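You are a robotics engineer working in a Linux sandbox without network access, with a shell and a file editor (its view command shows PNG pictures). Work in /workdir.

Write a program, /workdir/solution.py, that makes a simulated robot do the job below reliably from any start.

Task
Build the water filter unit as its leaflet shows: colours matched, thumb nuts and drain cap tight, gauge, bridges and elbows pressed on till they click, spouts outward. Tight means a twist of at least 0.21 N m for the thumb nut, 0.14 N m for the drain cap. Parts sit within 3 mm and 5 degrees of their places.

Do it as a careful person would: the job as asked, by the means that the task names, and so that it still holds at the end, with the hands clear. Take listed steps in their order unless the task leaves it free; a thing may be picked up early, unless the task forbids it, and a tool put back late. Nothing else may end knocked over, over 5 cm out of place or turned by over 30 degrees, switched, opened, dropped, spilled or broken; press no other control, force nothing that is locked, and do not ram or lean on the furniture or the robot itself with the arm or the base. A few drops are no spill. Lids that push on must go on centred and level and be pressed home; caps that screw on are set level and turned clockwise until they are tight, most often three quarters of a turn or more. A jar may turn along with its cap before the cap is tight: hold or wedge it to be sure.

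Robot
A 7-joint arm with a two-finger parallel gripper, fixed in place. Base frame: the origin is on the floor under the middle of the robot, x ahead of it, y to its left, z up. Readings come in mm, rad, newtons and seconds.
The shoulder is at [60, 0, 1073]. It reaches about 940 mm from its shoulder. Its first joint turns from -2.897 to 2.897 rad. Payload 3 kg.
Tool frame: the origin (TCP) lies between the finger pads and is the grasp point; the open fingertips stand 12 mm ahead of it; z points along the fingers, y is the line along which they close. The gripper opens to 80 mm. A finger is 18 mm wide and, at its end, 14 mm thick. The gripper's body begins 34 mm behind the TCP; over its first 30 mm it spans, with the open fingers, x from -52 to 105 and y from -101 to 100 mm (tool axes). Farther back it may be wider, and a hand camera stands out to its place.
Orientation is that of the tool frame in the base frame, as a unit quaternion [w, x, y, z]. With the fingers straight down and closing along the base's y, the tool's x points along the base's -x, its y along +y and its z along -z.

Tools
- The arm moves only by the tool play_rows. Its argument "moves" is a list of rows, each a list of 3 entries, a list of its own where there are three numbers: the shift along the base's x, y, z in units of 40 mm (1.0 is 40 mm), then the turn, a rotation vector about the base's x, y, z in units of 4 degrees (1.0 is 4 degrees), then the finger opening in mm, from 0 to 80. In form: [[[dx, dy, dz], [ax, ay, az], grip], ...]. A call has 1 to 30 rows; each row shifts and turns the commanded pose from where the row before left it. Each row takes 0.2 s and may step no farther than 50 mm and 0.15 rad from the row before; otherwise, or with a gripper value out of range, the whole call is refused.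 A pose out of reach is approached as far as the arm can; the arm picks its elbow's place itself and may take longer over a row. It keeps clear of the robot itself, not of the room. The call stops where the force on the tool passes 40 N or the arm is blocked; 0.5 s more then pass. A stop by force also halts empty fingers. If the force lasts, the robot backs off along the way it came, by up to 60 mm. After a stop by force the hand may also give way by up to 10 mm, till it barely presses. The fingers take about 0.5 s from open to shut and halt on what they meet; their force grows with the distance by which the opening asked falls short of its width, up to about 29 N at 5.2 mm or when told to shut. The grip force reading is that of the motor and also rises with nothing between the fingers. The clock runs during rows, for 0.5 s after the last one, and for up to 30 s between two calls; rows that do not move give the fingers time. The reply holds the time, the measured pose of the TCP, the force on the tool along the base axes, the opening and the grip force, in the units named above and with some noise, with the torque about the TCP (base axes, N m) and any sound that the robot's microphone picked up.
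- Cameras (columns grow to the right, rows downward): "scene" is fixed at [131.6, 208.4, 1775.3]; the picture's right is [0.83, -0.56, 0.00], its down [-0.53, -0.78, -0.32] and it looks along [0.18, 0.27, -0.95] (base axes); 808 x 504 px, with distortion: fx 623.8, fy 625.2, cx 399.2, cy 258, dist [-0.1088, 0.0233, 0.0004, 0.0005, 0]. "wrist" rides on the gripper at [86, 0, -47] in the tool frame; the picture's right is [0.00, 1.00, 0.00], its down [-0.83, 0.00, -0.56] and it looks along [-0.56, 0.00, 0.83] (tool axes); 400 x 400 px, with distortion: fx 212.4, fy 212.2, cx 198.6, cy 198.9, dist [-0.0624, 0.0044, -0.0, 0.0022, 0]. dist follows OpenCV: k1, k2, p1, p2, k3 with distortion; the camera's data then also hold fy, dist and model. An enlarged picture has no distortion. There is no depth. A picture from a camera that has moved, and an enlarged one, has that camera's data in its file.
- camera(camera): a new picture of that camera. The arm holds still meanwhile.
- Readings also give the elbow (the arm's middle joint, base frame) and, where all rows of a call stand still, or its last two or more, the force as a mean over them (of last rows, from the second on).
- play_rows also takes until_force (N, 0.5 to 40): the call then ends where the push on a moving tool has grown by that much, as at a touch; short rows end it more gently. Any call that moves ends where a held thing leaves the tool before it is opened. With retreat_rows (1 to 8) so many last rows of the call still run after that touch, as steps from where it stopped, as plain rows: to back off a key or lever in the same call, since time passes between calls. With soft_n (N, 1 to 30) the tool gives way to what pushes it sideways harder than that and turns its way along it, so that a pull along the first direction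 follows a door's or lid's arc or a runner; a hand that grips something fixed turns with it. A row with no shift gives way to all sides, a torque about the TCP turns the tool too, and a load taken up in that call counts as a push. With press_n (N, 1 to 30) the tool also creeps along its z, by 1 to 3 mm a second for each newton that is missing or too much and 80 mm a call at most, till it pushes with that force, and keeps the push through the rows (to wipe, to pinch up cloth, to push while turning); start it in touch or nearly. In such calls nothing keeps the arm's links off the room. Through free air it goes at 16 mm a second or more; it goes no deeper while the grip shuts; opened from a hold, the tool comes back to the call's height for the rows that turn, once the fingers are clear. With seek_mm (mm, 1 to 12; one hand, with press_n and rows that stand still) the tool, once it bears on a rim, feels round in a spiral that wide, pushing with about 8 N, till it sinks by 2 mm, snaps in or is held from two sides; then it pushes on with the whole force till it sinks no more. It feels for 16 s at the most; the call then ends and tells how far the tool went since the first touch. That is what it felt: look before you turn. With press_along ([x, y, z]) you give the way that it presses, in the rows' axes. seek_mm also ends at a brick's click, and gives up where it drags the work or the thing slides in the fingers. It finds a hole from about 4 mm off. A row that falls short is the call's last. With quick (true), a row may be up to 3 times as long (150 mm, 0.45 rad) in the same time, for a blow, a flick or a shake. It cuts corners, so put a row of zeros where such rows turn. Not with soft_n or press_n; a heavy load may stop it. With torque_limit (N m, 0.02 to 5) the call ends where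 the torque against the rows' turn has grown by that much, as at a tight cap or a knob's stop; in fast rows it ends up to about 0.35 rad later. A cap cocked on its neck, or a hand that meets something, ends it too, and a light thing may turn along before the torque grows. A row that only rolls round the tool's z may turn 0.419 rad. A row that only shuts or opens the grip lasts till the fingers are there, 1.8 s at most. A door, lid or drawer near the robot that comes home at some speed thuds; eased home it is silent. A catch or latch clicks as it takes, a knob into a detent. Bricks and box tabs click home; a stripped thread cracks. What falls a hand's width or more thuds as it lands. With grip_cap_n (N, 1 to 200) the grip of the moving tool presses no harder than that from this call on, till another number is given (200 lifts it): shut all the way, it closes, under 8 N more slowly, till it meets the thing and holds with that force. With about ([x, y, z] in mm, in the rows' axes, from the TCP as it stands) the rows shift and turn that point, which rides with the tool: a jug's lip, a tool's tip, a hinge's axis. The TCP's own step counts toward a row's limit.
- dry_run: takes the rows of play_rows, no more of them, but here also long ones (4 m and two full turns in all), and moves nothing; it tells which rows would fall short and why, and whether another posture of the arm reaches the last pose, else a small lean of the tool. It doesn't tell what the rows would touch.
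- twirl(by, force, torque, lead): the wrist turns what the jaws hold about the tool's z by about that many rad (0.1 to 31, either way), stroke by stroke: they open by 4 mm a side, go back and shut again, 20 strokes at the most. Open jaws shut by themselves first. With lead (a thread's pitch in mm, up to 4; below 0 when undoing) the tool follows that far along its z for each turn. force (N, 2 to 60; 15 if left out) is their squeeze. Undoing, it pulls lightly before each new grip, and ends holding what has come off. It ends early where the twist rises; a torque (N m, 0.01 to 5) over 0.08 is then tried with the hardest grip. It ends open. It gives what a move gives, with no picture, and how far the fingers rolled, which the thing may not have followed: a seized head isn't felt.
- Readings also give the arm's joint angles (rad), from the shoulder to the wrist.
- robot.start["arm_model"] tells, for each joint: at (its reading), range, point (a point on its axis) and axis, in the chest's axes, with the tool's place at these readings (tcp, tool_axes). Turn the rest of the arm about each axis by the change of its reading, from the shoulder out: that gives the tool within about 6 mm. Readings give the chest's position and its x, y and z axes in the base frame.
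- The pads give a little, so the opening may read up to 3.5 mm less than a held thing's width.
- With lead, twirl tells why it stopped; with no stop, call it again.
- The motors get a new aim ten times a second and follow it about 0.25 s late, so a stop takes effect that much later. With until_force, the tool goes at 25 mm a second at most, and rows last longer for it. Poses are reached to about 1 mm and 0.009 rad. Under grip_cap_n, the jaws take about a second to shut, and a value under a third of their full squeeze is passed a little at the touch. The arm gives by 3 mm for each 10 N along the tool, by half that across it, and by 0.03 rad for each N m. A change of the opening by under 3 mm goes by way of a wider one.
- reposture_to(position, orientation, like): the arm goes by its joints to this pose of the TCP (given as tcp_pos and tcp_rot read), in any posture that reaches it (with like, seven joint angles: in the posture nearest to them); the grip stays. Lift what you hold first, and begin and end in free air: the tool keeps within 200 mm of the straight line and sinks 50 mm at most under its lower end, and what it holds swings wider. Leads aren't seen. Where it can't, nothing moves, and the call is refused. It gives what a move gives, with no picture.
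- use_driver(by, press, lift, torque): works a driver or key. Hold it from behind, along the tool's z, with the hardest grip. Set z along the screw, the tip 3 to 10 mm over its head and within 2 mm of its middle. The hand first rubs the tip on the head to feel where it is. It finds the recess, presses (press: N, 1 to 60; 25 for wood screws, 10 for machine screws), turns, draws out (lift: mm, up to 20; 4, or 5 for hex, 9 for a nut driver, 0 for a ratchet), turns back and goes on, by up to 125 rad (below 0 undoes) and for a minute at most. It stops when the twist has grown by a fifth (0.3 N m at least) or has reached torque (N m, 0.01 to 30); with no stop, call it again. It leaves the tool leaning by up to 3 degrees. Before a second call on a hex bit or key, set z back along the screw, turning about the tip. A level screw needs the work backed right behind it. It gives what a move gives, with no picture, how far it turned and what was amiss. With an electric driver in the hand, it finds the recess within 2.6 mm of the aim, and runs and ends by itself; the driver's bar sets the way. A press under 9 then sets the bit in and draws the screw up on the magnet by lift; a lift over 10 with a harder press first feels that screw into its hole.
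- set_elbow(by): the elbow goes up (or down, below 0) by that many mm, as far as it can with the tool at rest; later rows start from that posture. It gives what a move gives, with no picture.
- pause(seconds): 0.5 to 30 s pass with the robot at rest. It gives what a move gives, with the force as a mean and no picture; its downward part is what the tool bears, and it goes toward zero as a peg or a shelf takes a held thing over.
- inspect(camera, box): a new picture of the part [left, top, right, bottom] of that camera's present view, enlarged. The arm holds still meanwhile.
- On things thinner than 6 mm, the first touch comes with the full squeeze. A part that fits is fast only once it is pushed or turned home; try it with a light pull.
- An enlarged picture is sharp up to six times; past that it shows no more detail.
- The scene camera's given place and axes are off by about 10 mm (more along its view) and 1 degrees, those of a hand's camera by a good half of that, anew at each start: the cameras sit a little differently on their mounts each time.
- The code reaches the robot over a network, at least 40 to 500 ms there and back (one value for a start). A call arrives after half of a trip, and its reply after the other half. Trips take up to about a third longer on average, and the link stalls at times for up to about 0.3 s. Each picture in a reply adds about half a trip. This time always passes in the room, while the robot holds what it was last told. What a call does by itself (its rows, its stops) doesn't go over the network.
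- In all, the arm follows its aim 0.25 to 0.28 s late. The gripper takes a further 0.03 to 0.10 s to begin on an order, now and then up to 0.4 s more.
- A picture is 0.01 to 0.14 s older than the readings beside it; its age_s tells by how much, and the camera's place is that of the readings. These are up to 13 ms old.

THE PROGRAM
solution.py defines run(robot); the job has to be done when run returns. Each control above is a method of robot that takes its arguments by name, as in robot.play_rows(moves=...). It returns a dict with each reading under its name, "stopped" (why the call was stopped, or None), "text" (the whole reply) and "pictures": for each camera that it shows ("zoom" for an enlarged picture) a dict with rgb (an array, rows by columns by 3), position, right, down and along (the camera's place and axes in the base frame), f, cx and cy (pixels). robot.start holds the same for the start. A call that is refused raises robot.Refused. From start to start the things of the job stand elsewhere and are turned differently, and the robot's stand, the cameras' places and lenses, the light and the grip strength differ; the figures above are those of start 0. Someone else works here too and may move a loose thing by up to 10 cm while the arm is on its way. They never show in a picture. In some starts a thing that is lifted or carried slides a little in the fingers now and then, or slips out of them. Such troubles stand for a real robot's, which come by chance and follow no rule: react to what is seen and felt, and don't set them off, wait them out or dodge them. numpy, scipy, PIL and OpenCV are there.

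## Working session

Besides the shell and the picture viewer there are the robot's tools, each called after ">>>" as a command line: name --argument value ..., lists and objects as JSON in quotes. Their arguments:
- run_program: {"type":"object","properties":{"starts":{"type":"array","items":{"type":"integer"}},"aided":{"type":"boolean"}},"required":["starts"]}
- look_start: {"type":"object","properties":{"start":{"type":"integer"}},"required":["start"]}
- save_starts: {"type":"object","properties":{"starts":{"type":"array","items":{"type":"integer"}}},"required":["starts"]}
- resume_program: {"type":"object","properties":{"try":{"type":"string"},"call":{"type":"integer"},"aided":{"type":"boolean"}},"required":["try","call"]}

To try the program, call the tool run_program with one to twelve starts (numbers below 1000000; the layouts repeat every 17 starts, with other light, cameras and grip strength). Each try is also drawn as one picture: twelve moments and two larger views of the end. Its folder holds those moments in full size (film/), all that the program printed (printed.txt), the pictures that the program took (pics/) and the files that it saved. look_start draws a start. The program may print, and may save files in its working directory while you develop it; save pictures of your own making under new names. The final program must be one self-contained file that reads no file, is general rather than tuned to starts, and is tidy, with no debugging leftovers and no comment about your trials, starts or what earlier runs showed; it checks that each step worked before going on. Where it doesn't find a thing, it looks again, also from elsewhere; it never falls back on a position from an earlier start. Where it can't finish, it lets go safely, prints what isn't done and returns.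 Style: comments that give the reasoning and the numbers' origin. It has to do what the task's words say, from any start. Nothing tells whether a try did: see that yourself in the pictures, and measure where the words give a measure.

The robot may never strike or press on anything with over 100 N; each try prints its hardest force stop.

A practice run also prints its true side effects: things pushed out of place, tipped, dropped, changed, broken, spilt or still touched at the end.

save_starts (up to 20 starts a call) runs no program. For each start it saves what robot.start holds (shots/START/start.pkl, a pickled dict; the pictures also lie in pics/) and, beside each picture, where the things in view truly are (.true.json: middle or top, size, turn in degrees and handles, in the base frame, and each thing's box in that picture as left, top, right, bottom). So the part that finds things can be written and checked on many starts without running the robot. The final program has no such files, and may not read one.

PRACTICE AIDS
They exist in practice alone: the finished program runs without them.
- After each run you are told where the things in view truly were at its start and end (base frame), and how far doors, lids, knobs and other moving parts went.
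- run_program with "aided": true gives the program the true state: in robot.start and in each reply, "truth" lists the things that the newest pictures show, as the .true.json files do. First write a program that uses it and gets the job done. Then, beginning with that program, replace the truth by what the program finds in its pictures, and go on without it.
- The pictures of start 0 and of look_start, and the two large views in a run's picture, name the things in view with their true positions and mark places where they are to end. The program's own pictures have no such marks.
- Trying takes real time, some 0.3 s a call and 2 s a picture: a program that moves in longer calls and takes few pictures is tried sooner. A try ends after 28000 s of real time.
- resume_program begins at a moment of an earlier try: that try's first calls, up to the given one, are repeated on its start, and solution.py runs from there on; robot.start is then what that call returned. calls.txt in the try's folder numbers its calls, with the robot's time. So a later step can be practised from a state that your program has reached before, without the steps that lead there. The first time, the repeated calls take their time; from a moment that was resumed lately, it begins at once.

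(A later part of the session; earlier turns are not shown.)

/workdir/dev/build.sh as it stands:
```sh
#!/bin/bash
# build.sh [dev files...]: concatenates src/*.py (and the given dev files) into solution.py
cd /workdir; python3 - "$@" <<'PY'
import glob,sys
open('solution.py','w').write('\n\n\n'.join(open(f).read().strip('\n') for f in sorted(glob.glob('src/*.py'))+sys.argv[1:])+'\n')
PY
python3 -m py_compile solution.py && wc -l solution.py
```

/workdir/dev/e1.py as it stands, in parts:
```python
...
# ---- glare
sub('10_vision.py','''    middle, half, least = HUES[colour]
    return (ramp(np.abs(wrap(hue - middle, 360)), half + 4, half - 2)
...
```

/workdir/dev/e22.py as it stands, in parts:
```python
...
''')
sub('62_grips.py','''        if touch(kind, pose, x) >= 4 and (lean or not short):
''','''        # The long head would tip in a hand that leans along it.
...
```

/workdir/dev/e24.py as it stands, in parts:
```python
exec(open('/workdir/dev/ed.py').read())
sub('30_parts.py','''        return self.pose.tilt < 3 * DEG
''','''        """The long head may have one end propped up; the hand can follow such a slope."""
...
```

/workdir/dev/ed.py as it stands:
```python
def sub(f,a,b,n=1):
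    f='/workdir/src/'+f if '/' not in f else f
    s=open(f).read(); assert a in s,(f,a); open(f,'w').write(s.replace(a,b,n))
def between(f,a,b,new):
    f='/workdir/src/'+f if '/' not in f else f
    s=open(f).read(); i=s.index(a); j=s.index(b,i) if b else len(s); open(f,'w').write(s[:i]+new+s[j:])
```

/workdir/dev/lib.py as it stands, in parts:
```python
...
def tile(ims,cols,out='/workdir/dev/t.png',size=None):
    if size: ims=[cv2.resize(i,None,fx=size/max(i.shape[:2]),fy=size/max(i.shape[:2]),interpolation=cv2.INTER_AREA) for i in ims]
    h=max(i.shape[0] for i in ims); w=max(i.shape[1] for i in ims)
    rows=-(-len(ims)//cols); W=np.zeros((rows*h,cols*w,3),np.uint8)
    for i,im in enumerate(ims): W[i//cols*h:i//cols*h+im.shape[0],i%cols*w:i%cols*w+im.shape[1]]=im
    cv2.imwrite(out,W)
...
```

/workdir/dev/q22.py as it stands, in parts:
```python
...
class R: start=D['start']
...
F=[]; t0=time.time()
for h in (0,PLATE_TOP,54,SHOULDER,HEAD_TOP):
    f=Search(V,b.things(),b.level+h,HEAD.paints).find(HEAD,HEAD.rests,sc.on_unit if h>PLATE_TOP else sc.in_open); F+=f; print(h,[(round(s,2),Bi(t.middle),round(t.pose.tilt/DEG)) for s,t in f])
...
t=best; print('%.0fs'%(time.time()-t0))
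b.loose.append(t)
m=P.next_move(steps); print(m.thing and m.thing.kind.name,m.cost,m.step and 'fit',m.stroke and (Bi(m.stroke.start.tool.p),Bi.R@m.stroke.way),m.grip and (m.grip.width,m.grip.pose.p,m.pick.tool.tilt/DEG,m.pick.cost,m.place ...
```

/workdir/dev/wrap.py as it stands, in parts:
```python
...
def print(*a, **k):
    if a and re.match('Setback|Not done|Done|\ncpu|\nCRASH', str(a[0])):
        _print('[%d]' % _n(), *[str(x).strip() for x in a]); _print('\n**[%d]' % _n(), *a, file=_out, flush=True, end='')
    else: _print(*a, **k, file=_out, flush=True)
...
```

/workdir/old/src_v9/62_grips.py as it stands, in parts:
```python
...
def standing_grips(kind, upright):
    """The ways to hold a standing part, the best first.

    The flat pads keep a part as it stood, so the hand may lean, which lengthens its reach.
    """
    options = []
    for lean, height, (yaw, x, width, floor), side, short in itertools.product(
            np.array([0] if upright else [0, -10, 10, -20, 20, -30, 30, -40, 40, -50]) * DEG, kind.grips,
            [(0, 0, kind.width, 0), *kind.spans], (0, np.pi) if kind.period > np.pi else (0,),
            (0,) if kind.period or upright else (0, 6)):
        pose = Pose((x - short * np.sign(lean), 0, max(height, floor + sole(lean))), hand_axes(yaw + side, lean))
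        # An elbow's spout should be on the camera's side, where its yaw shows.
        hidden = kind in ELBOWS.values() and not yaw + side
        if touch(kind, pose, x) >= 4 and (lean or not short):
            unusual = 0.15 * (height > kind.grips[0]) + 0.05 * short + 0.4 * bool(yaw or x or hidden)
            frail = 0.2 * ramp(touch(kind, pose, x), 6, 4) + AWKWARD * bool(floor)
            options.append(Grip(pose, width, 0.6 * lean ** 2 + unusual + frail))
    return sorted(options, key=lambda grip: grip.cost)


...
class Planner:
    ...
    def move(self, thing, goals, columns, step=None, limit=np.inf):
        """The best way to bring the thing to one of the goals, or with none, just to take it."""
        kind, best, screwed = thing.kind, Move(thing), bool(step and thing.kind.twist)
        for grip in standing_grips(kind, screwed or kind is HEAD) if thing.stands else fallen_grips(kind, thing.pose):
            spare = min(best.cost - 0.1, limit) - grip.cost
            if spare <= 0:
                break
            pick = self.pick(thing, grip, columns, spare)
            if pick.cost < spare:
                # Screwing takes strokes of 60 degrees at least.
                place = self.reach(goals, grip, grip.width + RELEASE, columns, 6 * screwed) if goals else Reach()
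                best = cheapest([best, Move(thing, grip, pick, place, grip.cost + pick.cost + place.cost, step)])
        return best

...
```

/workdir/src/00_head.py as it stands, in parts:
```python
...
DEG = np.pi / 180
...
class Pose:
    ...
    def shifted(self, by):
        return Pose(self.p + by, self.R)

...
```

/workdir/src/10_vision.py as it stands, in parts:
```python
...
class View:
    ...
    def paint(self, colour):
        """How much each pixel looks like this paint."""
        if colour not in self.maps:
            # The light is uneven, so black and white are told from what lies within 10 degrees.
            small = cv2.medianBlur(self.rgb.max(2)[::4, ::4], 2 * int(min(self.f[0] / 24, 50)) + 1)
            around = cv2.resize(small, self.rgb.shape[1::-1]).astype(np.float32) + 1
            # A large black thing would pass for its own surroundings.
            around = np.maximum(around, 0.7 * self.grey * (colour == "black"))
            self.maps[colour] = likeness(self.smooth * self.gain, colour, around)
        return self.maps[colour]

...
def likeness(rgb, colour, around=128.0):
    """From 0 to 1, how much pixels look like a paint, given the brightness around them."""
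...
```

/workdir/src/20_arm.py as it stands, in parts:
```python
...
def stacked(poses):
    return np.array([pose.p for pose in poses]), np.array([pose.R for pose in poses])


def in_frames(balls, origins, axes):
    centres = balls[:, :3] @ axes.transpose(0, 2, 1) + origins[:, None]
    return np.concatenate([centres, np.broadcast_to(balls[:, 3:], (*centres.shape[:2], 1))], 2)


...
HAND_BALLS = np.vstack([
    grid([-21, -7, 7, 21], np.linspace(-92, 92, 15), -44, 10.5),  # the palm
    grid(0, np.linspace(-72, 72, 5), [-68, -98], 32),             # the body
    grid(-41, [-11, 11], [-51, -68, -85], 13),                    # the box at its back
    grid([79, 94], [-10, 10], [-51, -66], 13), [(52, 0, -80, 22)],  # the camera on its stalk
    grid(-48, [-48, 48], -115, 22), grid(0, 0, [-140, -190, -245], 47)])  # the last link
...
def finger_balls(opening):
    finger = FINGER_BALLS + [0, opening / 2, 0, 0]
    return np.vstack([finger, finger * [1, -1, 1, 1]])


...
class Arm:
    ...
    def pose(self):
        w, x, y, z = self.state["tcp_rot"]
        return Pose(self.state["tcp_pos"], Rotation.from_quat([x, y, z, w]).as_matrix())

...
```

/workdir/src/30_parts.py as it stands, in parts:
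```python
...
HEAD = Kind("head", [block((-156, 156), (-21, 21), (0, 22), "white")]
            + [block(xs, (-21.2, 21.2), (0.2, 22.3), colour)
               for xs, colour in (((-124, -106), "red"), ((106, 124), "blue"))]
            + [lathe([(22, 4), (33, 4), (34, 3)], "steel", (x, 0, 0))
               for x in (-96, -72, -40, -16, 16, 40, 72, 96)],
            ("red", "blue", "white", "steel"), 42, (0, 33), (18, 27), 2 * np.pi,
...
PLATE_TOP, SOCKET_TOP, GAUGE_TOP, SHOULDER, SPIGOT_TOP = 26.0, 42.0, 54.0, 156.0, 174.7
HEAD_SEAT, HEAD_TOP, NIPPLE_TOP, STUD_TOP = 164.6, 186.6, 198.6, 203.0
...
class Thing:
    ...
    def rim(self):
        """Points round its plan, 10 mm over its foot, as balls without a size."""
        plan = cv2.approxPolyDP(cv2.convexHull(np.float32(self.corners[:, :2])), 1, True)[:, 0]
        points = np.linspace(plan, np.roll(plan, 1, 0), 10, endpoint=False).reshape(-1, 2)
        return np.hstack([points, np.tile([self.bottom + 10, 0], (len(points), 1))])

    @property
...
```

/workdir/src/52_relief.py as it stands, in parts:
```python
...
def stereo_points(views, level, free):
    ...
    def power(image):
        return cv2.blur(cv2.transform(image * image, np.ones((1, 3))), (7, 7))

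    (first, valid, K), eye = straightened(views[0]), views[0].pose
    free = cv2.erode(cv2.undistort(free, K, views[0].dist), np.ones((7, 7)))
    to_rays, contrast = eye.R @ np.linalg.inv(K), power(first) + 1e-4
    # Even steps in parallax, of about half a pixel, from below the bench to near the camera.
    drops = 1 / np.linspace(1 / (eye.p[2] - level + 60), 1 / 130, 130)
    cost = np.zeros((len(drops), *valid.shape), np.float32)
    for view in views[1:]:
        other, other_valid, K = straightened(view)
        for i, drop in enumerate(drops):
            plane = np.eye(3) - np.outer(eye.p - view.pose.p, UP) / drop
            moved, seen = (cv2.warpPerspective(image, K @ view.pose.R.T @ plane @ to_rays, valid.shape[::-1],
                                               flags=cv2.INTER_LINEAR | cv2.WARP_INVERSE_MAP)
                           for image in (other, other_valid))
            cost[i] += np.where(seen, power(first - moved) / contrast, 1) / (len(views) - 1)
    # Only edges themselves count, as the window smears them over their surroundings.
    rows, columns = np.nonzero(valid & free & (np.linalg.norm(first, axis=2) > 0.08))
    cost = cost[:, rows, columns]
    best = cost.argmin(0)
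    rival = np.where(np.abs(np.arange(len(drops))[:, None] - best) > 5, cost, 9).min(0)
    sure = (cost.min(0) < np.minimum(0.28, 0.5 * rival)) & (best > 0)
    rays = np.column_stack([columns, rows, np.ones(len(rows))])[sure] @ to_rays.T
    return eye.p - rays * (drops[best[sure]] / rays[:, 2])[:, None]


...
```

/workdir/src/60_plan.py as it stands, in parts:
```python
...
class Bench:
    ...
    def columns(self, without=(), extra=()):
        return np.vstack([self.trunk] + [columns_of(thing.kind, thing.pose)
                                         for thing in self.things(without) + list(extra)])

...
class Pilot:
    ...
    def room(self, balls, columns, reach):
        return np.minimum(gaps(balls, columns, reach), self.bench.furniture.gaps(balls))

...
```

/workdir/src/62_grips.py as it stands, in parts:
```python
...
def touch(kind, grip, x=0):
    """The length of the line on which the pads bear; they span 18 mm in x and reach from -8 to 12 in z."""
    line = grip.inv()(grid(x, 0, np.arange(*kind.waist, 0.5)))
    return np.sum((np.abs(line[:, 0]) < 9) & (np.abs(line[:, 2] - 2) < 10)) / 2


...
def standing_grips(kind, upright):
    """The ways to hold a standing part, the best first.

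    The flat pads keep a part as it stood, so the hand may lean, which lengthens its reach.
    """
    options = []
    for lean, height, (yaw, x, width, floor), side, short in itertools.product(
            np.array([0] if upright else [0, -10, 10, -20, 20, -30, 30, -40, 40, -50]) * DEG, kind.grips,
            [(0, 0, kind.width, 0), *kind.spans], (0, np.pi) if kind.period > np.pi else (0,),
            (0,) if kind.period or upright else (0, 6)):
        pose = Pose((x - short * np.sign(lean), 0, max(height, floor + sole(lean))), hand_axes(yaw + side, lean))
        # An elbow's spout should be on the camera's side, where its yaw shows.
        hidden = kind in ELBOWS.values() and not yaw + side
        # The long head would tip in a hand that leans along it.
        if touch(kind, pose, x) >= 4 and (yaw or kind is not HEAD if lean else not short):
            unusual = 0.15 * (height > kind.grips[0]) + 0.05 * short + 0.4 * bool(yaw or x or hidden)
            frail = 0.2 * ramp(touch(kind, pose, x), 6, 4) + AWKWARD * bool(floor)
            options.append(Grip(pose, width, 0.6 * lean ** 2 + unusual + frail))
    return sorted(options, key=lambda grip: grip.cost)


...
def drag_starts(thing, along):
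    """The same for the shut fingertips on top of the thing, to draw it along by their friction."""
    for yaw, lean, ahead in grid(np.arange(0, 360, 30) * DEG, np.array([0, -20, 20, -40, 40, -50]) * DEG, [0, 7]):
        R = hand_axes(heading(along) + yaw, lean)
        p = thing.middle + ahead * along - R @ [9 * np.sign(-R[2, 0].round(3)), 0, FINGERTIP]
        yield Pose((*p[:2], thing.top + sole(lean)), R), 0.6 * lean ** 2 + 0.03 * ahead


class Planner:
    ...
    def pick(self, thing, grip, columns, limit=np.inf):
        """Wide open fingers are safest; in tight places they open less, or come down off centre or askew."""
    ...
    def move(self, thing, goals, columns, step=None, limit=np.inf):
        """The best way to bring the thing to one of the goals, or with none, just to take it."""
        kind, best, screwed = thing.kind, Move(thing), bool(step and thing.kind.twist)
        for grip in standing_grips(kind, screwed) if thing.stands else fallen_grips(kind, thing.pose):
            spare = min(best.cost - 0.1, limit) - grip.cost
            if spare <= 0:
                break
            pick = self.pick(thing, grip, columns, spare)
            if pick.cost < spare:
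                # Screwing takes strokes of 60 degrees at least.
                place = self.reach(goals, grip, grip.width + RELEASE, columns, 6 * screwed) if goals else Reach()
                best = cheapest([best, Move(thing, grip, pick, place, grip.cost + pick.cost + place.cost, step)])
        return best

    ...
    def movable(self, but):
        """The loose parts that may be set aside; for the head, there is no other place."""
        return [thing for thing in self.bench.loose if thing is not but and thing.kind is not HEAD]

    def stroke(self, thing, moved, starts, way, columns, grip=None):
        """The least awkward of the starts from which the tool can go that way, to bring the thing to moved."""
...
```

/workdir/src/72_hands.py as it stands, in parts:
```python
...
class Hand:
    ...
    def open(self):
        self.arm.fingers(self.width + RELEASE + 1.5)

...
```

```bash
cd /workdir && cat > dev/q23.py <<'EOF'
import sys; sys.argv=['','035_start45','1090','1108','wide check_base']
src=open('/workdir/dev/q22.py').read().replace('(0,PLATE_TOP,54,SHOULDER,HEAD_TOP)','(54,)').split('m=P.next_move')[0]; exec(src)
print('z axis',Bi.R@t.pose.R[:,2]); cols=b.columns([t])
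for g in standing_grips(HEAD,False):
    tool=t.pose@g.pose; p,Rm=stacked([tool])
    print(g.width,g.pose.p,round(180-g.pose.tilt/DEG),(Bi.R@tool.R[:,2]),(Bi.R@tool.R[:,0]),'fing',P.pilot.room(in_frames(finger_balls(g.width+9),p,Rm),cols,30),'hand',P.pilot.room(in_frames(HAND_BALLS,p,Rm),cols,30),P.pick(t,g,cols).cost)
fixed=b.columns([t,*P.movable(t)])
for d in ([0,-1,0],):
    al=b.base.pose.R@d; moved=Thing(HEAD,t.pose.shifted(75*al)); print(P.pilot.room(np.linspace(t.rim,moved.rim,6),fixed,8),P.stroke(t,moved.pose,drag_starts(t,al),82*al,fixed).cost,P.move(moved,None,fixed).cost)
EOF
export OMP_NUM_THREADS=1; python3 dev/q23.py
```

```text
6 0 [(array([  1.04, -19.65,  67.75]), 7, -45.0)] -44.32516182843039
54 [(np.float64(0.55), array([  1.67, -20.14,  71.  ]), 0)]
0.55 [ 0. 26.] [  2.28 -20.29  66.62] 9 -45 merit 1.07 score 0.56
8s
z axis [0.12 0.1  0.99]
42 [ 0.  0. 18.] 0 [-0.12 -0.1  -0.99] [-0.99  0.01  0.12] fing [-8.77] hand [-36.94] inf
42 [ 0.  0. 18.] 0 [-0.12 -0.1  -0.99] [ 0.99 -0.01 -0.12] fing [-8.77] hand [-36.94] inf
42 [ 0.  0. 27.] 0 [-0.12 -0.1  -0.99] [-0.99  0.01  0.12] fing [-9.65] hand [-38.14] inf
42 [ 0.  0. 27.] 0 [-0.12 -0.1  -0.99] [ 0.99 -0.01 -0.12] fing [-9.65] hand [-38.14] inf
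42 [-25.   0.  18.] 0 [-0.12 -0.1  -0.99] [-0.99  0.01  0.12] fing [-24.63] hand [-39.83] inf
42 [-25.   0.  18.] 0 [-0.12 -0.1  -0.99] [ 0.99 -0.01 -0.12] fing [-24.63] hand [-39.83] inf
42 [25.  0. 18.] 0 [-0.12 -0.1  -0.99] [-0.99  0.01  0.12] fing [-22.71] hand [-45.94] inf
42 [25.  0. 18.] 0 [-0.12 -0.1  -0.99] [ 0.99 -0.01 -0.12] fing [-22.71] hand [-45.94] inf
42 [-25.   0.  27.] 0 [-0.12 -0.1  -0.99] [-0.99  0.01  0.12] fing [-23.55] hand [-38.56] inf
42 [-25.   0.  27.] 0 [-0.12 -0.1  -0.99] [ 0.99 -0.01 -0.12] fing [-23.55] hand [-38.56] inf
42 [25.  0. 27.] 0 [-0.12 -0.1  -0.99] [-0.99  0.01  0.12] fing [-23.96] hand [-44.9] inf
42 [25.  0. 27.] 0 [-0.12 -0.1  -0.99] [ 0.99 -0.01 -0.12] fing [-23.96] hand [-44.9] inf
40 [ 0.   0.  35.6] 0 [-0.12 -0.1  -0.99] [ 0.   -0.99  0.1 ] fing [9.] hand [-28.54] inf
40 [ 0.   0.  35.6] 0 [-0.12 -0.1  -0.99] [-0.    0.99 -0.1 ] fing [9.] hand [-19.4] inf
40 [ 0.    0.   36.98] 10 [-0.12 -0.27 -0.95] [ 0.02 -0.96  0.27] fing [5.43] hand [-30.19] inf
40 [ 0.    0.   36.98] 10 [-0.12  0.07 -0.99] [0.02 1.   0.07] fing [10.] hand [-16.61] inf
40 [ 0.    0.   36.98] 10 [-0.12  0.07 -0.99] [-0.02 -1.   -0.07] fing [10.] hand [-27.04] inf
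40 [ 0.    0.   36.98] 10 [-0.12 -0.27 -0.95] [-0.02  0.96 -0.27] fing [5.43] hand [-30.19] inf
40 [ 0.    0.   37.94] 20 [-0.11 -0.44 -0.89] [ 0.04 -0.9   0.43] fing [1.28] hand [-40.12] inf
40 [ 0.    0.   37.94] 20 [-0.12  0.24 -0.96] [0.04 0.97 0.24] fing [8.63] hand [-13.56] inf
40 [ 0.    0.   37.94] 20 [-0.12  0.24 -0.96] [-0.04 -0.97 -0.24] fing [8.63] hand [-18.5] inf
40 [ 0.    0.   37.94] 20 [-0.11 -0.44 -0.89] [-0.04  0.9  -0.43] fing [1.28] hand [-40.12] inf
40 [ 0.   0.  35.6] 0 [-0.12 -0.1  -0.99] [ 0.   -0.99  0.1 ] fing [9.] hand [-28.54] inf
40 [ 0.   0.  35.6] 0 [-0.12 -0.1  -0.99] [-0.    0.99 -0.1 ] fing [9.] hand [-19.4] inf
40 [ 0.    0.   38.45] 30 [-0.11 -0.59 -0.8 ] [ 0.06 -0.81  0.58] fing [-1.92] hand [-50.35] inf
40 [ 0.    0.   38.45] 30 [-0.11  0.41 -0.91] [0.06 0.91 0.4 ] fing [7.49] hand [-12.05] inf
40 [ 0.    0.   38.45] 30 [-0.11  0.41 -0.91] [-0.06 -0.91 -0.4 ] fing [7.49] hand [-8.11] inf
40 [ 0.    0.   38.45] 30 [-0.11 -0.59 -0.8 ] [-0.06  0.81 -0.58] fing [-1.92] hand [-50.35] inf
40 [ 0.    0.   36.98] 10 [-0.12 -0.27 -0.95] [ 0.02 -0.96  0.27] fing [5.43] hand [-30.19] inf
40 [ 0.    0.   36.98] 10 [-0.12  0.07 -0.99] [0.02 1.   0.07] fing [10.] hand [-16.61] inf
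40 [ 0.    0.   36.98] 10 [-0.12  0.07 -0.99] [-0.02 -1.   -0.07] fing [10.] hand [-27.04] inf
40 [ 0.    0.   36.98] 10 [-0.12 -0.27 -0.95] [-0.02  0.96 -0.27] fing [5.43] hand [-30.19] inf
40 [ 0.    0.   37.94] 20 [-0.11 -0.44 -0.89] [ 0.04 -0.9   0.43] fing [1.28] hand [-40.12] inf
40 [ 0.    0.   37.94] 20 [-0.12  0.24 -0.96] [0.04 0.97 0.24] fing [8.63] hand [-13.56] inf
40 [ 0.    0.   37.94] 20 [-0.12  0.24 -0.96] [-0.04 -0.97 -0.24] fing [8.63] hand [-18.5] inf
40 [ 0.    0.   37.94] 20 [-0.11 -0.44 -0.89] [-0.04  0.9  -0.43] fing [1.28] hand [-40.12] inf
40 [ 0.    0.   38.51] 40 [-0.09 -0.72 -0.69] [ 0.08 -0.7   0.71] fing [-4.07] hand [-48.67] inf
40 [ 0.    0.   38.51] 40 [-0.09  0.56 -0.82] [0.08 0.83 0.56] fing [6.64] hand [-13.4] inf
40 [ 0.    0.   38.51] 40 [-0.09  0.56 -0.82] [-0.08 -0.83 -0.56] fing [6.64] hand [3.03] inf
40 [ 0.    0.   38.51] 40 [-0.09 -0.72 -0.69] [-0.08  0.7  -0.71] fing [-4.07] hand [-48.67] inf
40 [ 0.    0.   38.45] 30 [-0.11 -0.59 -0.8 ] [ 0.06 -0.81  0.58] fing [-1.92] hand [-50.35] inf
40 [ 0.    0.   38.45] 30 [-0.11  0.41 -0.91] [0.06 0.91 0.4 ] fing [7.49] hand [-12.05] inf
40 [ 0.    0.   38.45] 30 [-0.11  0.41 -0.91] [-0.06 -0.91 -0.4 ] fing [7.49] hand [-8.11] inf
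40 [ 0.    0.   38.45] 30 [-0.11 -0.59 -0.8 ] [-0.06  0.81 -0.58] fing [-1.92] hand [-50.35] inf
40 [ 0.    0.   38.51] 40 [-0.09 -0.72 -0.69] [ 0.08 -0.7   0.71] fing [-4.07] hand [-48.67] inf
40 [ 0.    0.   38.51] 40 [-0.09  0.56 -0.82] [0.08 0.83 0.56] fing [6.64] hand [-13.4] inf
40 [ 0.    0.   38.51] 40 [-0.09  0.56 -0.82] [-0.08 -0.83 -0.56] fing [6.64] hand [3.03] inf
40 [ 0.    0.   38.51] 40 [-0.09 -0.72 -0.69] [-0.08  0.7  -0.71] fing [-4.07] hand [-48.67] inf
40 [ 0.   0.  38.1] 50 [-0.08 -0.83 -0.56] [ 0.09 -0.56  0.82] fing [-5.19] hand [-41.16] inf
40 [ 0.   0.  38.1] 50 [-0.08  0.7  -0.71] [0.09 0.72 0.69] fing [6.1] hand [0.45] inf
40 [ 0.   0.  38.1] 50 [-0.08 -0.83 -0.56] [ 0.09 -0.56  0.82] fing [-5.19] hand [-41.16] inf
40 [ 0.   0.  38.1] 50 [-0.08  0.7  -0.71] [0.09 0.72 0.69] fing [6.1] hand [0.45] inf
[ -7.89  -0.24 -15.1   -7.54   7.42   8.  ] 0.4410157273351777 1.7000000000000002
```

```bash
cd /workdir && cat > dev/e25.py <<'EOF'
exec(open('/workdir/dev/ed.py').read())
sub('62_grips.py','''        # The long head would tip in a hand that leans along it.
        if touch(kind, pose, x) >= 4 and (yaw or kind is not HEAD if lean else not short):
''','''        if touch(kind, pose, x) >= 4 and (lean or not short):
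''')
sub('62_grips.py','standing_grips(kind, screwed)','standing_grips(kind, screwed or kind is HEAD)')
sub('30_parts.py','''        return np.hstack([points, np.tile([self.bottom + 10, 0], (len(points), 1))])
''','''        foot = self.pose.p[2] if self.stands else self.bottom
        return np.hstack([points, np.tile([foot + 10, 0], (len(points), 1))])
''')
EOF
python3 dev/e25.py; export OMP_NUM_THREADS=1; time python3 dev/q22.py 035_start45 1090 1108 'wide check_base' | tail -1; time python3 dev/fd.py 0 1 2 3 4 5 6 7 8 9 10 11 12 13 14 15 16
```

```text
head 0.6477540897210197 None (array([  2.27, -21.3 , 112.07]), array([  -1.34, -111.99,    0.  ])) None
0; 12s; bridge 0.86[-74,145]; red elbow 0.91[103,-203]; blue elbow 0.89[171,-210]
1; 11s; bridge 0.89[-2,-164]; red elbow 0.92[93,-173]; blue elbow 0.86[196,-105]
2; 12s; red elbow 0.94[191,-186]; blue elbow 0.87[4,-179]
3; 11s; bridge 0.92[125,-204]; red elbow 0.92[3,-215]; blue elbow 0.90[200,-19]
4; 12s; bridge 0.86[-183,-182]; red elbow 0.93[220,-127]; blue elbow 0.82[163,143]
5; 12s; bridge 0.92[49,-204]; red elbow 0.97[220,-36]; blue elbow 0.91[149,-224]
6; 14s; bridge 0.79[-42,-172]; seal ring 0.68(2.1,0°); red elbow 0.92[200,-75]; blue elbow 0.88[187,45]
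7; 14s; bridge 0.78[-236,-162]; red elbow 0.85[201,12]; blue elbow 0.83[201,76]
8; 13s; blue elbow 0.85[116,-196]
9; 13s; bridge 0.92[254,-150]; red elbow 0.88[-40,-224]; blue elbow 0.89[254,-86]
10; 14s; red elbow 0.89(4.5,3°); blue elbow 0.84[187,-188]
11; 13s; bridge 0.82[-73,-180]; red elbow 0.93[192,-222]; blue elbow 0.91[225,-29]
12; 13s; bridge 0.92[180,-133]; red elbow 0.90[181,-231]; blue elbow 0.86[28,121]
13; 16s; red elbow 0.93[191,-175]; blue elbow 0.90[266,-109]
14; 16s; black cartridge 0.68(0.6,0°); seal ring |0.60[255,-56]; blue elbow 0.82[228,-17]
15; 14s; bridge 0.92[283,-208]; red elbow 0.91[218,-212]; blue elbow 0.88[245,94]
16; 13s; bridge 0.91[91,-196]; red elbow 0.92[145,-188]; blue elbow 0.85[278,5]
real	0m17.735s
user	0m17.517s
sys	0m0.163s

real	3m47.319s
user	3m44.618s
sys	0m1.964s
```

```bash
cd /workdir && cat > dev/e26.py <<'EOF'
exec(open('/workdir/dev/ed.py').read())
sub('52_relief.py','''    # Only edges themselves count, as the window smears them over their surroundings.
    rows, columns = np.nonzero(valid & free & (np.linalg.norm(first, axis=2) > 0.08))
    cost = cost[:, rows, columns]
''','')
sub('52_relief.py','''    cost = np.zeros((len(drops), *valid.shape), np.float32)
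''','''    # Only edges themselves count, as the window smears them over their surroundings.
    rows, columns = np.nonzero(valid & free & (np.linalg.norm(first, axis=2) > 0.08))
    cost = np.zeros((len(drops), len(rows)), np.float32)
''')
sub('52_relief.py','/ contrast, 1) / (len(views) - 1)','/ contrast, 1)[rows, columns] / (len(views) - 1)')
sub('10_vision.py','''            self.maps[colour] = likeness(self.smooth * self.gain, colour, around)
''','''            # No part is sought by more than three paints, so no more are kept.
            self.maps = dict([*self.maps.items(), (colour, likeness(self.smooth * self.gain, colour, around))][-3:])
''')
EOF
python3 dev/e26.py; export OMP_NUM_THREADS=1; python3 dev/mem.py; awk 'length>120' src/*.py; python3 -m pyflakes --version 2>/dev/null; dev/build.sh; python3 - <<'EOF'
import ast,re,collections
s=open('/workdir/solution.py').read(); t=ast.parse(s)
names=[n.name for n in ast.walk(t) if isinstance(n,(ast.FunctionDef,ast.ClassDef))]+[x.id for n in t.body if isinstance(n,ast.Assign) for tt in n.targets for x in ast.walk(tt) if isinstance(x,ast.Name)]
print([n for n in names if len(re.findall(r'\b%s\b'%n,s))<2])
EOF
```

```text
import 96 96
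log 169 171
views 24 235 235
find 300 303
stereo 340 407
del 340 407
plan 340 407
right 340 407
(400, 400, 3)
2739 solution.py
['__call__', '__matmul__', '__bool__']
```

```bash
cd /workdir && cp -r src old/src_v10 && dev/build.sh dev/wrap.py
```

```text
2897 solution.py
```

>>> run_program --starts '[51,52,53,54,55,56,57,58,59]'

```text
start 51: the program ran to its end; ended at 1713 s after 1106 calls; force stops 0; side effects: none; picture: runs/036_start51/film.png
truly, at the start (base frame, mm): filter base middle [412.0, 435.0, 841.0], turned -48.0 degrees; sediment cartridge middle [754.0, 416.0, 814.0], turned 11.0 degrees; carbon cartridge middle [222.0, 319.0, 814.0], turned 159.0 degrees; membrane cartridge middle [605.0, 299.0, 814.0], turned -23.0 degrees; mineral cartridge middle [146.0, 598.0, 814.0], turned 109.0 degrees; seal ring middle [351.0, 679.0, 744.0], turned -45.0 degrees; seal ring middle [272.0, 599.0, 744.0], turned 171.0 degrees; seal ring middle [392.0, 654.0, 744.0], turned 47.0 degrees; seal ring middle [54.0, 622.0, 744.0], turned -137.0 degrees; filter head middle [302.0, 382.0, 757.0], turned -46.0 degrees; pressure gauge middle [440.0, 163.0, 754.0], turned 30.0 degrees; drain cap middle [429.0, 90.0, 749.0], turned -68.0 degrees; thumb nut middle [565.0, 447.0, 748.0], turned 112.0 degrees; thumb nut middle [513.0, 199.0, 748.0], turned -30.0 degrees; bridge pipe middle [91.0, 452.0, 755.0], turned -54.0 degrees; bridge pipe middle [532.0, 514.0, 755.0], turned 162.0 degrees
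truly, at the end (base frame, mm): filter base middle [412.0, 435.0, 841.0], turned -48.0 degrees; sediment cartridge middle [372.0, 513.0, 840.0], turned 159.0 degrees; carbon cartridge middle [410.0, 472.0, 840.0], turned 122.0 degrees; membrane cartridge middle [448.0, 430.0, 840.0], turned -25.0 degrees; mineral cartridge middle [485.0, 389.0, 840.0], turned 177.0 degrees; filter head middle [429.0, 451.0, 921.0], turned -48.0 degrees; pressure gauge middle [348.0, 455.0, 780.0], turned 137.0 degrees; drain cap middle [426.0, 370.0, 775.0], turned 177.0 degrees; thumb nut middle [334.0, 556.0, 934.0], turned -68.0 degrees; thumb nut middle [525.0, 346.0, 934.0], turned -156.0 degrees; bridge pipe middle [429.0, 451.0, 942.0], turned -47.0 degrees; bridge pipe middle [466.0, 410.0, 942.0], turned 133.0 degrees; bridge pipe middle [391.0, 492.0, 942.0], turned 133.0 degrees; inlet elbow middle [359.0, 527.0, 942.0], turned -48.0 degrees; outlet elbow middle [498.0, 375.0, 942.0], turned -48.0 degrees; filter leaflet middle [612.0, 661.0, 873.0], turned -41.0 degrees
[1035] Setback: the red elbow isn't where it was
[1106] Done: the filter unit is built.
[1106] cpu 61 s, rss 359, calls 1107, pictures 180

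start 52: the program ran to its end; ended at 2310 s after 1217 calls; force stops 0; side effects: none; picture: runs/036_start52/film.png
truly, at the start (base frame, mm): filter base middle [487.0, 340.0, 841.0], turned -46.0 degrees; sediment cartridge middle [654.0, 361.0, 814.0], turned 166.0 degrees; carbon cartridge middle [419.0, 713.0, 814.0], turned -45.0 degrees; membrane cartridge middle [583.0, 425.0, 814.0], turned -174.0 degrees; mineral cartridge middle [307.0, 593.0, 814.0], turned 147.0 degrees; seal ring middle [195.0, 346.0, 744.0], turned 145.0 degrees; seal ring middle [447.0, 541.0, 744.0], turned 146.0 degrees; seal ring middle [365.0, 525.0, 744.0], turned -149.0 degrees; seal ring middle [304.0, 466.0, 744.0], turned -107.0 degrees; filter head middle [355.0, 316.0, 757.0], turned -44.0 degrees; pressure gauge middle [627.0, 175.0, 754.0], turned -151.0 degrees; drain cap middle [467.0, 98.0, 749.0], turned 155.0 degrees; thumb nut middle [723.0, 321.0, 748.0], turned -99.0 degrees; thumb nut middle [814.0, 337.0, 748.0], turned 77.0 degrees; bridge pipe middle [176.0, 418.0, 755.0], turned 151.0 degrees; bridge pipe middle [256.0, 301.0, 755.0], turned 56.0 degrees
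truly, at the end (base frame, mm): filter base middle [486.0, 339.0, 841.0], turned -47.0 degrees; sediment cartridge middle [447.0, 416.0, 840.0], turned 114.0 degrees; carbon cartridge middle [485.0, 375.0, 840.0], turned 123.0 degrees; membrane cartridge middle [523.0, 334.0, 840.0], turned 169.0 degrees; mineral cartridge middle [562.0, 294.0, 840.0], turned -75.0 degrees; filter head middle [504.0, 355.0, 921.0], turned -47.0 degrees; pressure gauge middle [423.0, 359.0, 780.0], turned -28.0 degrees; drain cap middle [501.0, 274.0, 775.0], turned -163.0 degrees; thumb nut middle [407.0, 459.0, 934.0], turned 91.0 degrees; thumb nut middle [600.0, 251.0, 934.0], turned 119.0 degrees; bridge pipe middle [466.0, 396.0, 942.0], turned 133.0 degrees; bridge pipe middle [543.0, 314.0, 942.0], turned 133.0 degrees; bridge pipe middle [504.0, 355.0, 942.0], turned 133.0 degrees; inlet elbow middle [434.0, 430.0, 942.0], turned -46.0 degrees; outlet elbow middle [575.0, 279.0, 942.0], turned -47.0 degrees; filter leaflet middle [675.0, 602.0, 873.0], turned -46.0 degrees
[150] Setback: stopped on the way up
[267] Setback: the drain cap isn't where it was
[362] Setback: the head wouldn't move
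[1217] Done: the filter unit is built.
[1217] cpu 86 s, rss 359, calls 1218, pictures 210

start 53: the program ran to its end; ended at 1776 s after 1167 calls; force stops 0; side effects: none; picture: runs/036_start53/film.png
truly, at the start (base frame, mm): filter base middle [567.0, 268.0, 841.0], turned -45.0 degrees; sediment cartridge middle [700.0, 306.0, 814.0], turned -45.0 degrees; carbon cartridge middle [380.0, 425.0, 814.0], turned 30.0 degrees; membrane cartridge middle [803.0, 148.0, 814.0], turned 140.0 degrees; mineral cartridge middle [480.0, 491.0, 814.0], turned -175.0 degrees; seal ring middle [266.0, 274.0, 744.0], turned -171.0 degrees; seal ring middle [517.0, 21.0, 744.0], turned -68.0 degrees; seal ring middle [320.0, 342.0, 744.0], turned -146.0 degrees; seal ring middle [244.0, 377.0, 744.0], turned 80.0 degrees; filter head middle [520.0, 155.0, 757.0], turned -45.0 degrees; pressure gauge middle [895.0, 273.0, 754.0], turned -167.0 degrees; drain cap middle [642.0, 336.0, 749.0], turned -138.0 degrees; thumb nut middle [704.0, 127.0, 748.0], turned -50.0 degrees; thumb nut middle [821.0, 218.0, 748.0], turned -60.0 degrees; bridge pipe middle [338.0, 264.0, 755.0], turned -89.0 degrees; bridge pipe middle [500.0, 83.0, 755.0], turned 49.0 degrees
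truly, at the end (base frame, mm): filter base middle [569.0, 268.0, 841.0], turned -45.0 degrees; sediment cartridge middle [528.0, 345.0, 840.0], turned 178.0 degrees; carbon cartridge middle [567.0, 305.0, 840.0], turned 24.0 degrees; membrane cartridge middle [606.0, 265.0, 840.0], turned -60.0 degrees; mineral cartridge middle [646.0, 225.0, 840.0], turned -115.0 degrees; filter head middle [587.0, 285.0, 921.0], turned -45.0 degrees; pressure gauge middle [505.0, 286.0, 780.0], turned -166.0 degrees; drain cap middle [586.0, 204.0, 775.0], turned -172.0 degrees; thumb nut middle [686.0, 184.0, 934.0], turned -146.0 degrees; thumb nut middle [486.0, 386.0, 934.0], turned -162.0 degrees; bridge pipe middle [587.0, 285.0, 942.0], turned -46.0 degrees; bridge pipe middle [626.0, 245.0, 942.0], turned 134.0 degrees; bridge pipe middle [547.0, 325.0, 942.0], turned 134.0 degrees; inlet elbow middle [514.0, 359.0, 942.0], turned -45.0 degrees; outlet elbow middle [659.0, 212.0, 942.0], turned -46.0 degrees; filter leaflet middle [709.0, 516.0, 873.0], turned -40.0 degrees
[597] Setback: the seal ring isn't where it was
[1167] Done: the filter unit is built.
[1167] cpu 83 s, rss 378, calls 1168, pictures 192

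start 54: the program ran to its end; ended at 1661 s after 1047 calls; force stops 0; side effects: none; picture: runs/036_start54/film.png
truly, at the start (base frame, mm): filter base middle [534.0, 435.0, 841.0], turned -45.0 degrees; sediment cartridge middle [659.0, 522.0, 814.0], turned 2.0 degrees; carbon cartridge middle [221.0, 541.0, 814.0], turned -139.0 degrees; membrane cartridge middle [709.0, 450.0, 814.0], turned -90.0 degrees; mineral cartridge middle [454.0, 684.0, 814.0], turned -164.0 degrees; seal ring middle [371.0, 676.0, 744.0], turned 131.0 degrees; seal ring middle [379.0, 612.0, 744.0], turned -179.0 degrees; seal ring middle [340.0, 481.0, 744.0], turned -99.0 degrees; seal ring middle [325.0, 585.0, 744.0], turned -96.0 degrees; filter head middle [509.0, 301.0, 757.0], turned -43.0 degrees; pressure gauge middle [773.0, 373.0, 754.0], turned 47.0 degrees; drain cap middle [716.0, 284.0, 749.0], turned -137.0 degrees; thumb nut middle [794.0, 315.0, 748.0], turned 33.0 degrees; thumb nut middle [536.0, 151.0, 748.0], turned 77.0 degrees; bridge pipe middle [297.0, 386.0, 755.0], turned -176.0 degrees; bridge pipe middle [439.0, 259.0, 755.0], turned -113.0 degrees
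truly, at the end (base frame, mm): filter base middle [534.0, 435.0, 841.0], turned -45.0 degrees; sediment cartridge middle [492.0, 511.0, 840.0], turned -177.0 degrees; carbon cartridge middle [532.0, 471.0, 840.0], turned -68.0 degrees; membrane cartridge middle [572.0, 432.0, 840.0], turned 150.0 degrees; mineral cartridge middle [611.0, 393.0, 840.0], turned 166.0 degrees; filter head middle [552.0, 452.0, 921.0], turned -45.0 degrees; pressure gauge middle [470.0, 452.0, 780.0], turned -29.0 degrees; drain cap middle [552.0, 370.0, 775.0], turned -108.0 degrees; thumb nut middle [652.0, 351.0, 934.0], turned -90.0 degrees; thumb nut middle [451.0, 552.0, 934.0], turned -67.0 degrees; bridge pipe middle [512.0, 491.0, 942.0], turned -45.0 degrees; bridge pipe middle [552.0, 452.0, 942.0], turned -45.0 degrees; bridge pipe middle [591.0, 412.0, 942.0], turned -45.0 degrees; inlet elbow middle [478.0, 524.0, 942.0], turned -45.0 degrees; outlet elbow middle [625.0, 379.0, 942.0], turned -45.0 degrees; filter leaflet middle [777.0, 628.0, 873.0], turned -42.0 degrees
[1047] Done: the filter unit is built.
[1047] cpu 49 s, rss 342, calls 1048, pictures 156

start 55: the program ran to its end; ended at 1946 s after 1181 calls; force stops 0; side effects: none; picture: runs/036_start55/film.png
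truly, at the start (base frame, mm): filter base middle [549.0, 335.0, 841.0], turned -44.0 degrees; sediment cartridge middle [775.0, 238.0, 814.0], turned -143.0 degrees; carbon cartridge middle [200.0, 452.0, 814.0], turned -13.0 degrees; membrane cartridge middle [657.0, 154.0, 814.0], turned 32.0 degrees; mineral cartridge middle [700.0, 379.0, 814.0], turned 44.0 degrees; seal ring middle [412.0, 491.0, 744.0], turned -107.0 degrees; seal ring middle [308.0, 570.0, 744.0], turned 64.0 degrees; seal ring middle [334.0, 253.0, 744.0], turned 39.0 degrees; seal ring middle [368.0, 444.0, 744.0], turned -19.0 degrees; filter head middle [458.0, 233.0, 757.0], turned -43.0 degrees; pressure gauge middle [760.0, 165.0, 754.0], turned -44.0 degrees; drain cap middle [389.0, 206.0, 749.0], turned 153.0 degrees; thumb nut middle [507.0, 67.0, 748.0], turned -81.0 degrees; thumb nut middle [852.0, 227.0, 748.0], turned 100.0 degrees; bridge pipe middle [578.0, 488.0, 755.0], turned 21.0 degrees; bridge pipe middle [471.0, 120.0, 755.0], turned 125.0 degrees
truly, at the end (base frame, mm): filter base middle [550.0, 336.0, 841.0], turned -45.0 degrees; sediment cartridge middle [508.0, 412.0, 840.0], turned -110.0 degrees; carbon cartridge middle [548.0, 372.0, 840.0], turned -87.0 degrees; membrane cartridge middle [587.0, 333.0, 840.0], turned -37.0 degrees; mineral cartridge middle [627.0, 293.0, 840.0], turned -41.0 degrees; filter head middle [568.0, 353.0, 921.0], turned -45.0 degrees; pressure gauge middle [486.0, 353.0, 780.0], turned -26.0 degrees; drain cap middle [568.0, 271.0, 775.0], turned 107.0 degrees; thumb nut middle [668.0, 253.0, 934.0], turned -11.0 degrees; thumb nut middle [466.0, 453.0, 934.0], turned -50.0 degrees; bridge pipe middle [528.0, 392.0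, 942.0], turned -45.0 degrees; bridge pipe middle [608.0, 314.0, 942.0], turned -45.0 degrees; bridge pipe middle [568.0, 353.0, 942.0], turned -45.0 degrees; inlet elbow middle [494.0, 426.0, 942.0], turned -44.0 degrees; outlet elbow middle [641.0, 280.0, 942.0], turned -45.0 degrees; filter leaflet middle [774.0, 571.0, 873.0], turned -34.0 degrees
[545] Setback: stopped on the way up
[1084] Setback: the blue elbow stands otherwise than it seemed
[1181] Done: the filter unit is built.
[1181] cpu 75 s, rss 355, calls 1182, pictures 193

start 56: the program ran to its end; ended at 2180 s after 1252 calls; force stops 0; side effects: none; picture: runs/036_start56/film.png
truly, at the start (base frame, mm): filter base middle [269.0, 627.0, 841.0], turned 4.0 degrees; sediment cartridge middle [521.0, 746.0, 814.0], turned 6.0 degrees; carbon cartridge middle [39.0, 647.0, 814.0], turned 4.0 degrees; membrane cartridge middle [530.0, 685.0, 814.0], turned 0.0 degrees; mineral cartridge middle [11.0, 796.0, 814.0], turned -10.0 degrees; seal ring middle [59.0, 709.0, 744.0], turned -41.0 degrees; seal ring middle [-62.0, 583.0, 744.0], turned 138.0 degrees; seal ring middle [248.0, 443.0, 744.0], turned 59.0 degrees; seal ring middle [15.0, 553.0, 744.0], turned -149.0 degrees; filter head middle [246.0, 518.0, 757.0], turned 0.0 degrees; pressure gauge middle [486.0, 514.0, 754.0], turned 16.0 degrees; drain cap middle [537.0, 457.0, 749.0], turned 171.0 degrees; thumb nut middle [320.0, 763.0, 748.0], turned 174.0 degrees; thumb nut middle [422.0, 738.0, 748.0], turned -2.0 degrees; bridge pipe middle [68.0, 448.0, 755.0], turned 89.0 degrees; bridge pipe middle [243.0, 765.0, 755.0], turned 178.0 degrees
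truly, at the end (base frame, mm): filter base middle [268.0, 626.0, 841.0], turned 4.0 degrees; sediment cartridge middle [182.0, 645.0, 840.0], turned -46.0 degrees; carbon cartridge middle [238.0, 648.0, 840.0], turned -106.0 degrees; membrane cartridge middle [293.0, 652.0, 840.0], turned 89.0 degrees; mineral cartridge middle [350.0, 656.0, 840.0], turned -81.0 degrees; filter head middle [266.0, 651.0, 921.0], turned 4.0 degrees; pressure gauge middle [212.0, 590.0, 780.0], turned 40.0 degrees; drain cap middle [328.0, 597.0, 775.0], turned -86.0 degrees; thumb nut middle [408.0, 660.0, 934.0], turned 126.0 degrees; thumb nut middle [124.0, 641.0, 934.0], turned -76.0 degrees; bridge pipe middle [322.0, 655.0, 942.0], turned 4.0 degrees; bridge pipe middle [210.0, 647.0, 942.0], turned 4.0 degrees; bridge pipe middle [266.0, 651.0, 942.0], turned -176.0 degrees; inlet elbow middle [163.0, 644.0, 942.0], turned 3.0 degrees; outlet elbow middle [369.0, 658.0, 942.0], turned 4.0 degrees; filter leaflet middle [313.0, 932.0, 873.0], turned -9.0 degrees
[903] Setback: stopped on the way up
[1040] Setback: the bridge isn't where it was
[1252] Done: the filter unit is built.
[1252] cpu 75 s, rss 343, calls 1253, pictures 208

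start 57: the program ran to its end; ended at 1544 s after 1029 calls; force stops 0; side effects: none; picture: runs/036_start57/film.png
truly, at the start (base frame, mm): filter base middle [322.0, 435.0, 841.0], turned -45.0 degrees; sediment cartridge middle [452.0, 503.0, 814.0], turned -144.0 degrees; carbon cartridge middle [178.0, 624.0, 814.0], turned 90.0 degrees; membrane cartridge middle [545.0, 378.0, 814.0], turned -46.0 degrees; mineral cartridge middle [218.0, 704.0, 814.0], turned 147.0 degrees; seal ring middle [342.0, 608.0, 744.0], turned 50.0 degrees; seal ring middle [375.0, 568.0, 744.0], turned 50.0 degrees; seal ring middle [5.0, 451.0, 744.0], turned 50.0 degrees; seal ring middle [52.0, 666.0, 744.0], turned 164.0 degrees; filter head middle [240.0, 354.0, 757.0], turned -45.0 degrees; pressure gauge middle [247.0, 211.0, 754.0], turned 139.0 degrees; drain cap middle [405.0, 173.0, 749.0], turned -35.0 degrees; thumb nut middle [679.0, 447.0, 748.0], turned -158.0 degrees; thumb nut middle [515.0, 266.0, 748.0], turned -125.0 degrees; bridge pipe middle [109.0, 534.0, 755.0], turned 67.0 degrees; bridge pipe middle [150.0, 287.0, 755.0], turned 93.0 degrees
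truly, at the end (base frame, mm): filter base middle [320.0, 434.0, 841.0], turned -45.0 degrees; sediment cartridge middle [277.0, 511.0, 840.0], turned 166.0 degrees; carbon cartridge middle [316.0, 471.0, 840.0], turned 26.0 degrees; membrane cartridge middle [356.0, 431.0, 840.0], turned 74.0 degrees; mineral cartridge middle [396.0, 392.0, 840.0], turned -68.0 degrees; filter head middle [336.0, 451.0, 921.0], turned -45.0 degrees; pressure gauge middle [256.0, 452.0, 780.0], turned -166.0 degrees; drain cap middle [337.0, 370.0, 775.0], turned -90.0 degrees; thumb nut middle [437.0, 350.0, 934.0], turned -61.0 degrees; thumb nut middle [237.0, 552.0, 934.0], turned 131.0 degrees; bridge pipe middle [297.0, 491.0, 942.0], turned 135.0 degrees; bridge pipe middle [336.0, 451.0, 942.0], turned 135.0 degrees; bridge pipe middle [376.0, 411.0, 942.0], turned 135.0 degrees; inlet elbow middle [263.0, 524.0, 942.0], turned -45.0 degrees; outlet elbow middle [409.0, 378.0, 942.0], turned -45.0 degrees; filter leaflet middle [506.0, 674.0, 873.0], turned -50.0 degrees
[1029] Done: the filter unit is built.
[1029] cpu 53 s, rss 356, calls 1030, pictures 160

start 58: the program ran to its end; ended at 2040 s after 1319 calls; force stops 0; side effects: none; picture: runs/036_start58/film.png
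truly, at the start (base frame, mm): filter base middle [374.0, 450.0, 841.0], turned -45.0 degrees; sediment cartridge middle [654.0, 338.0, 814.0], turned -34.0 degrees; carbon cartridge middle [435.0, 554.0, 814.0], turned 162.0 degrees; membrane cartridge middle [737.0, 419.0, 814.0], turned -110.0 degrees; mineral cartridge middle [309.0, 728.0, 814.0], turned 31.0 degrees; seal ring middle [270.0, 274.0, 744.0], turned 17.0 degrees; seal ring middle [131.0, 578.0, 744.0], turned 79.0 degrees; seal ring middle [364.0, 636.0, 744.0], turned 126.0 degrees; seal ring middle [196.0, 470.0, 744.0], turned -28.0 degrees; filter head middle [332.0, 297.0, 757.0], turned -46.0 degrees; pressure gauge middle [515.0, 246.0, 754.0], turned 18.0 degrees; drain cap middle [331.0, 211.0, 749.0], turned 69.0 degrees; thumb nut middle [525.0, 461.0, 748.0], turned 103.0 degrees; thumb nut middle [589.0, 415.0, 748.0], turned -25.0 degrees; bridge pipe middle [19.0, 565.0, 755.0], turned 53.0 degrees; bridge pipe middle [145.0, 433.0, 755.0], turned 161.0 degrees
truly, at the end (base frame, mm): filter base middle [374.0, 450.0, 841.0], turned -45.0 degrees; sediment cartridge middle [332.0, 526.0, 840.0], turned -49.0 degrees; carbon cartridge middle [371.0, 486.0, 840.0], turned 167.0 degrees; membrane cartridge middle [411.0, 446.0, 840.0], turned -105.0 degrees; mineral cartridge middle [451.0, 408.0, 840.0], turned 41.0 degrees; filter head middle [392.0, 467.0, 921.0], turned -45.0 degrees; pressure gauge middle [310.0, 467.0, 780.0], turned -152.0 degrees; drain cap middle [392.0, 385.0, 775.0], turned 58.0 degrees; thumb nut middle [290.0, 567.0, 934.0], turned -33.0 degrees; thumb nut middle [492.0, 367.0, 934.0], turned 129.0 degrees; bridge pipe middle [352.0, 506.0,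 942.0], turned 135.0 degrees; bridge pipe middle [432.0, 428.0, 942.0], turned 135.0 degrees; bridge pipe middle [392.0, 467.0, 942.0], turned 135.0 degrees; inlet elbow middle [319.0, 540.0, 942.0], turned -45.0 degrees; outlet elbow middle [465.0, 394.0, 942.0], turned -44.0 degrees; filter leaflet middle [582.0, 625.0, 873.0], turned -45.0 degrees
[1223] Setback: the red elbow isn't where it was
[1319] Done: the filter unit is built.
[1319] cpu 86 s, rss 363, calls 1320, pictures 212

start 59: the program ran to its end; ended at 2113 s after 1316 calls; force stops 0; side effects: none; picture: runs/036_start59/film.png
truly, at the start (base frame, mm): filter base middle [274.0, 582.0, 841.0], turned 0.0 degrees; sediment cartridge middle [458.0, 747.0, 814.0], turned 13.0 degrees; carbon cartridge middle [37.0, 441.0, 814.0], turned -121.0 degrees; membrane cartridge middle [513.0, 643.0, 814.0], turned 88.0 degrees; mineral cartridge middle [20.0, 641.0, 814.0], turned 140.0 degrees; seal ring middle [129.0, 408.0, 744.0], turned 24.0 degrees; seal ring middle [251.0, 715.0, 744.0], turned -162.0 degrees; seal ring middle [-59.0, 502.0, 744.0], turned 152.0 degrees; seal ring middle [68.0, 372.0, 744.0], turned 172.0 degrees; filter head middle [326.0, 467.0, 757.0], turned 3.0 degrees; pressure gauge middle [468.0, 380.0, 754.0], turned 84.0 degrees; drain cap middle [529.0, 746.0, 749.0], turned 2.0 degrees; thumb nut middle [420.0, 680.0, 748.0], turned -15.0 degrees; thumb nut middle [542.0, 572.0, 748.0], turned -2.0 degrees; bridge pipe middle [78.0, 534.0, 755.0], turned 99.0 degrees; bridge pipe middle [126.0, 473.0, 755.0], turned -76.0 degrees
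truly, at the end (base frame, mm): filter base middle [274.0, 582.0, 841.0], turned 0.0 degrees; sediment cartridge middle [190.0, 606.0, 840.0], turned 163.0 degrees; carbon cartridge middle [246.0, 606.0, 840.0], turned 119.0 degrees; membrane cartridge middle [302.0, 606.0, 840.0], turned 68.0 degrees; mineral cartridge middle [357.0, 606.0, 840.0], turned 180.0 degrees; filter head middle [273.0, 606.0, 921.0], turned 0.0 degrees; pressure gauge middle [216.0, 549.0, 780.0], turned 94.0 degrees; drain cap middle [332.0, 549.0, 775.0], turned 178.0 degrees; thumb nut middle [416.0, 606.0, 934.0], turned -8.0 degrees; thumb nut middle [132.0, 606.0, 934.0], turned -141.0 degrees; bridge pipe middle [329.0, 605.0, 942.0], turned 0.0 degrees; bridge pipe middle [217.0, 606.0, 942.0], turned 0.0 degrees; bridge pipe middle [273.0, 606.0, 942.0], turned 180.0 degrees; inlet elbow middle [170.0, 606.0, 942.0], turned 0.0 degrees; outlet elbow middle [377.0, 605.0, 942.0], turned 0.0 degrees; filter leaflet middle [323.0, 895.0, 873.0], turned -3.0 degrees
[250] Setback: the head has been moved
[1316] Done: the filter unit is built.
[1316] cpu 99 s, rss 341, calls 1317, pictures 210
```

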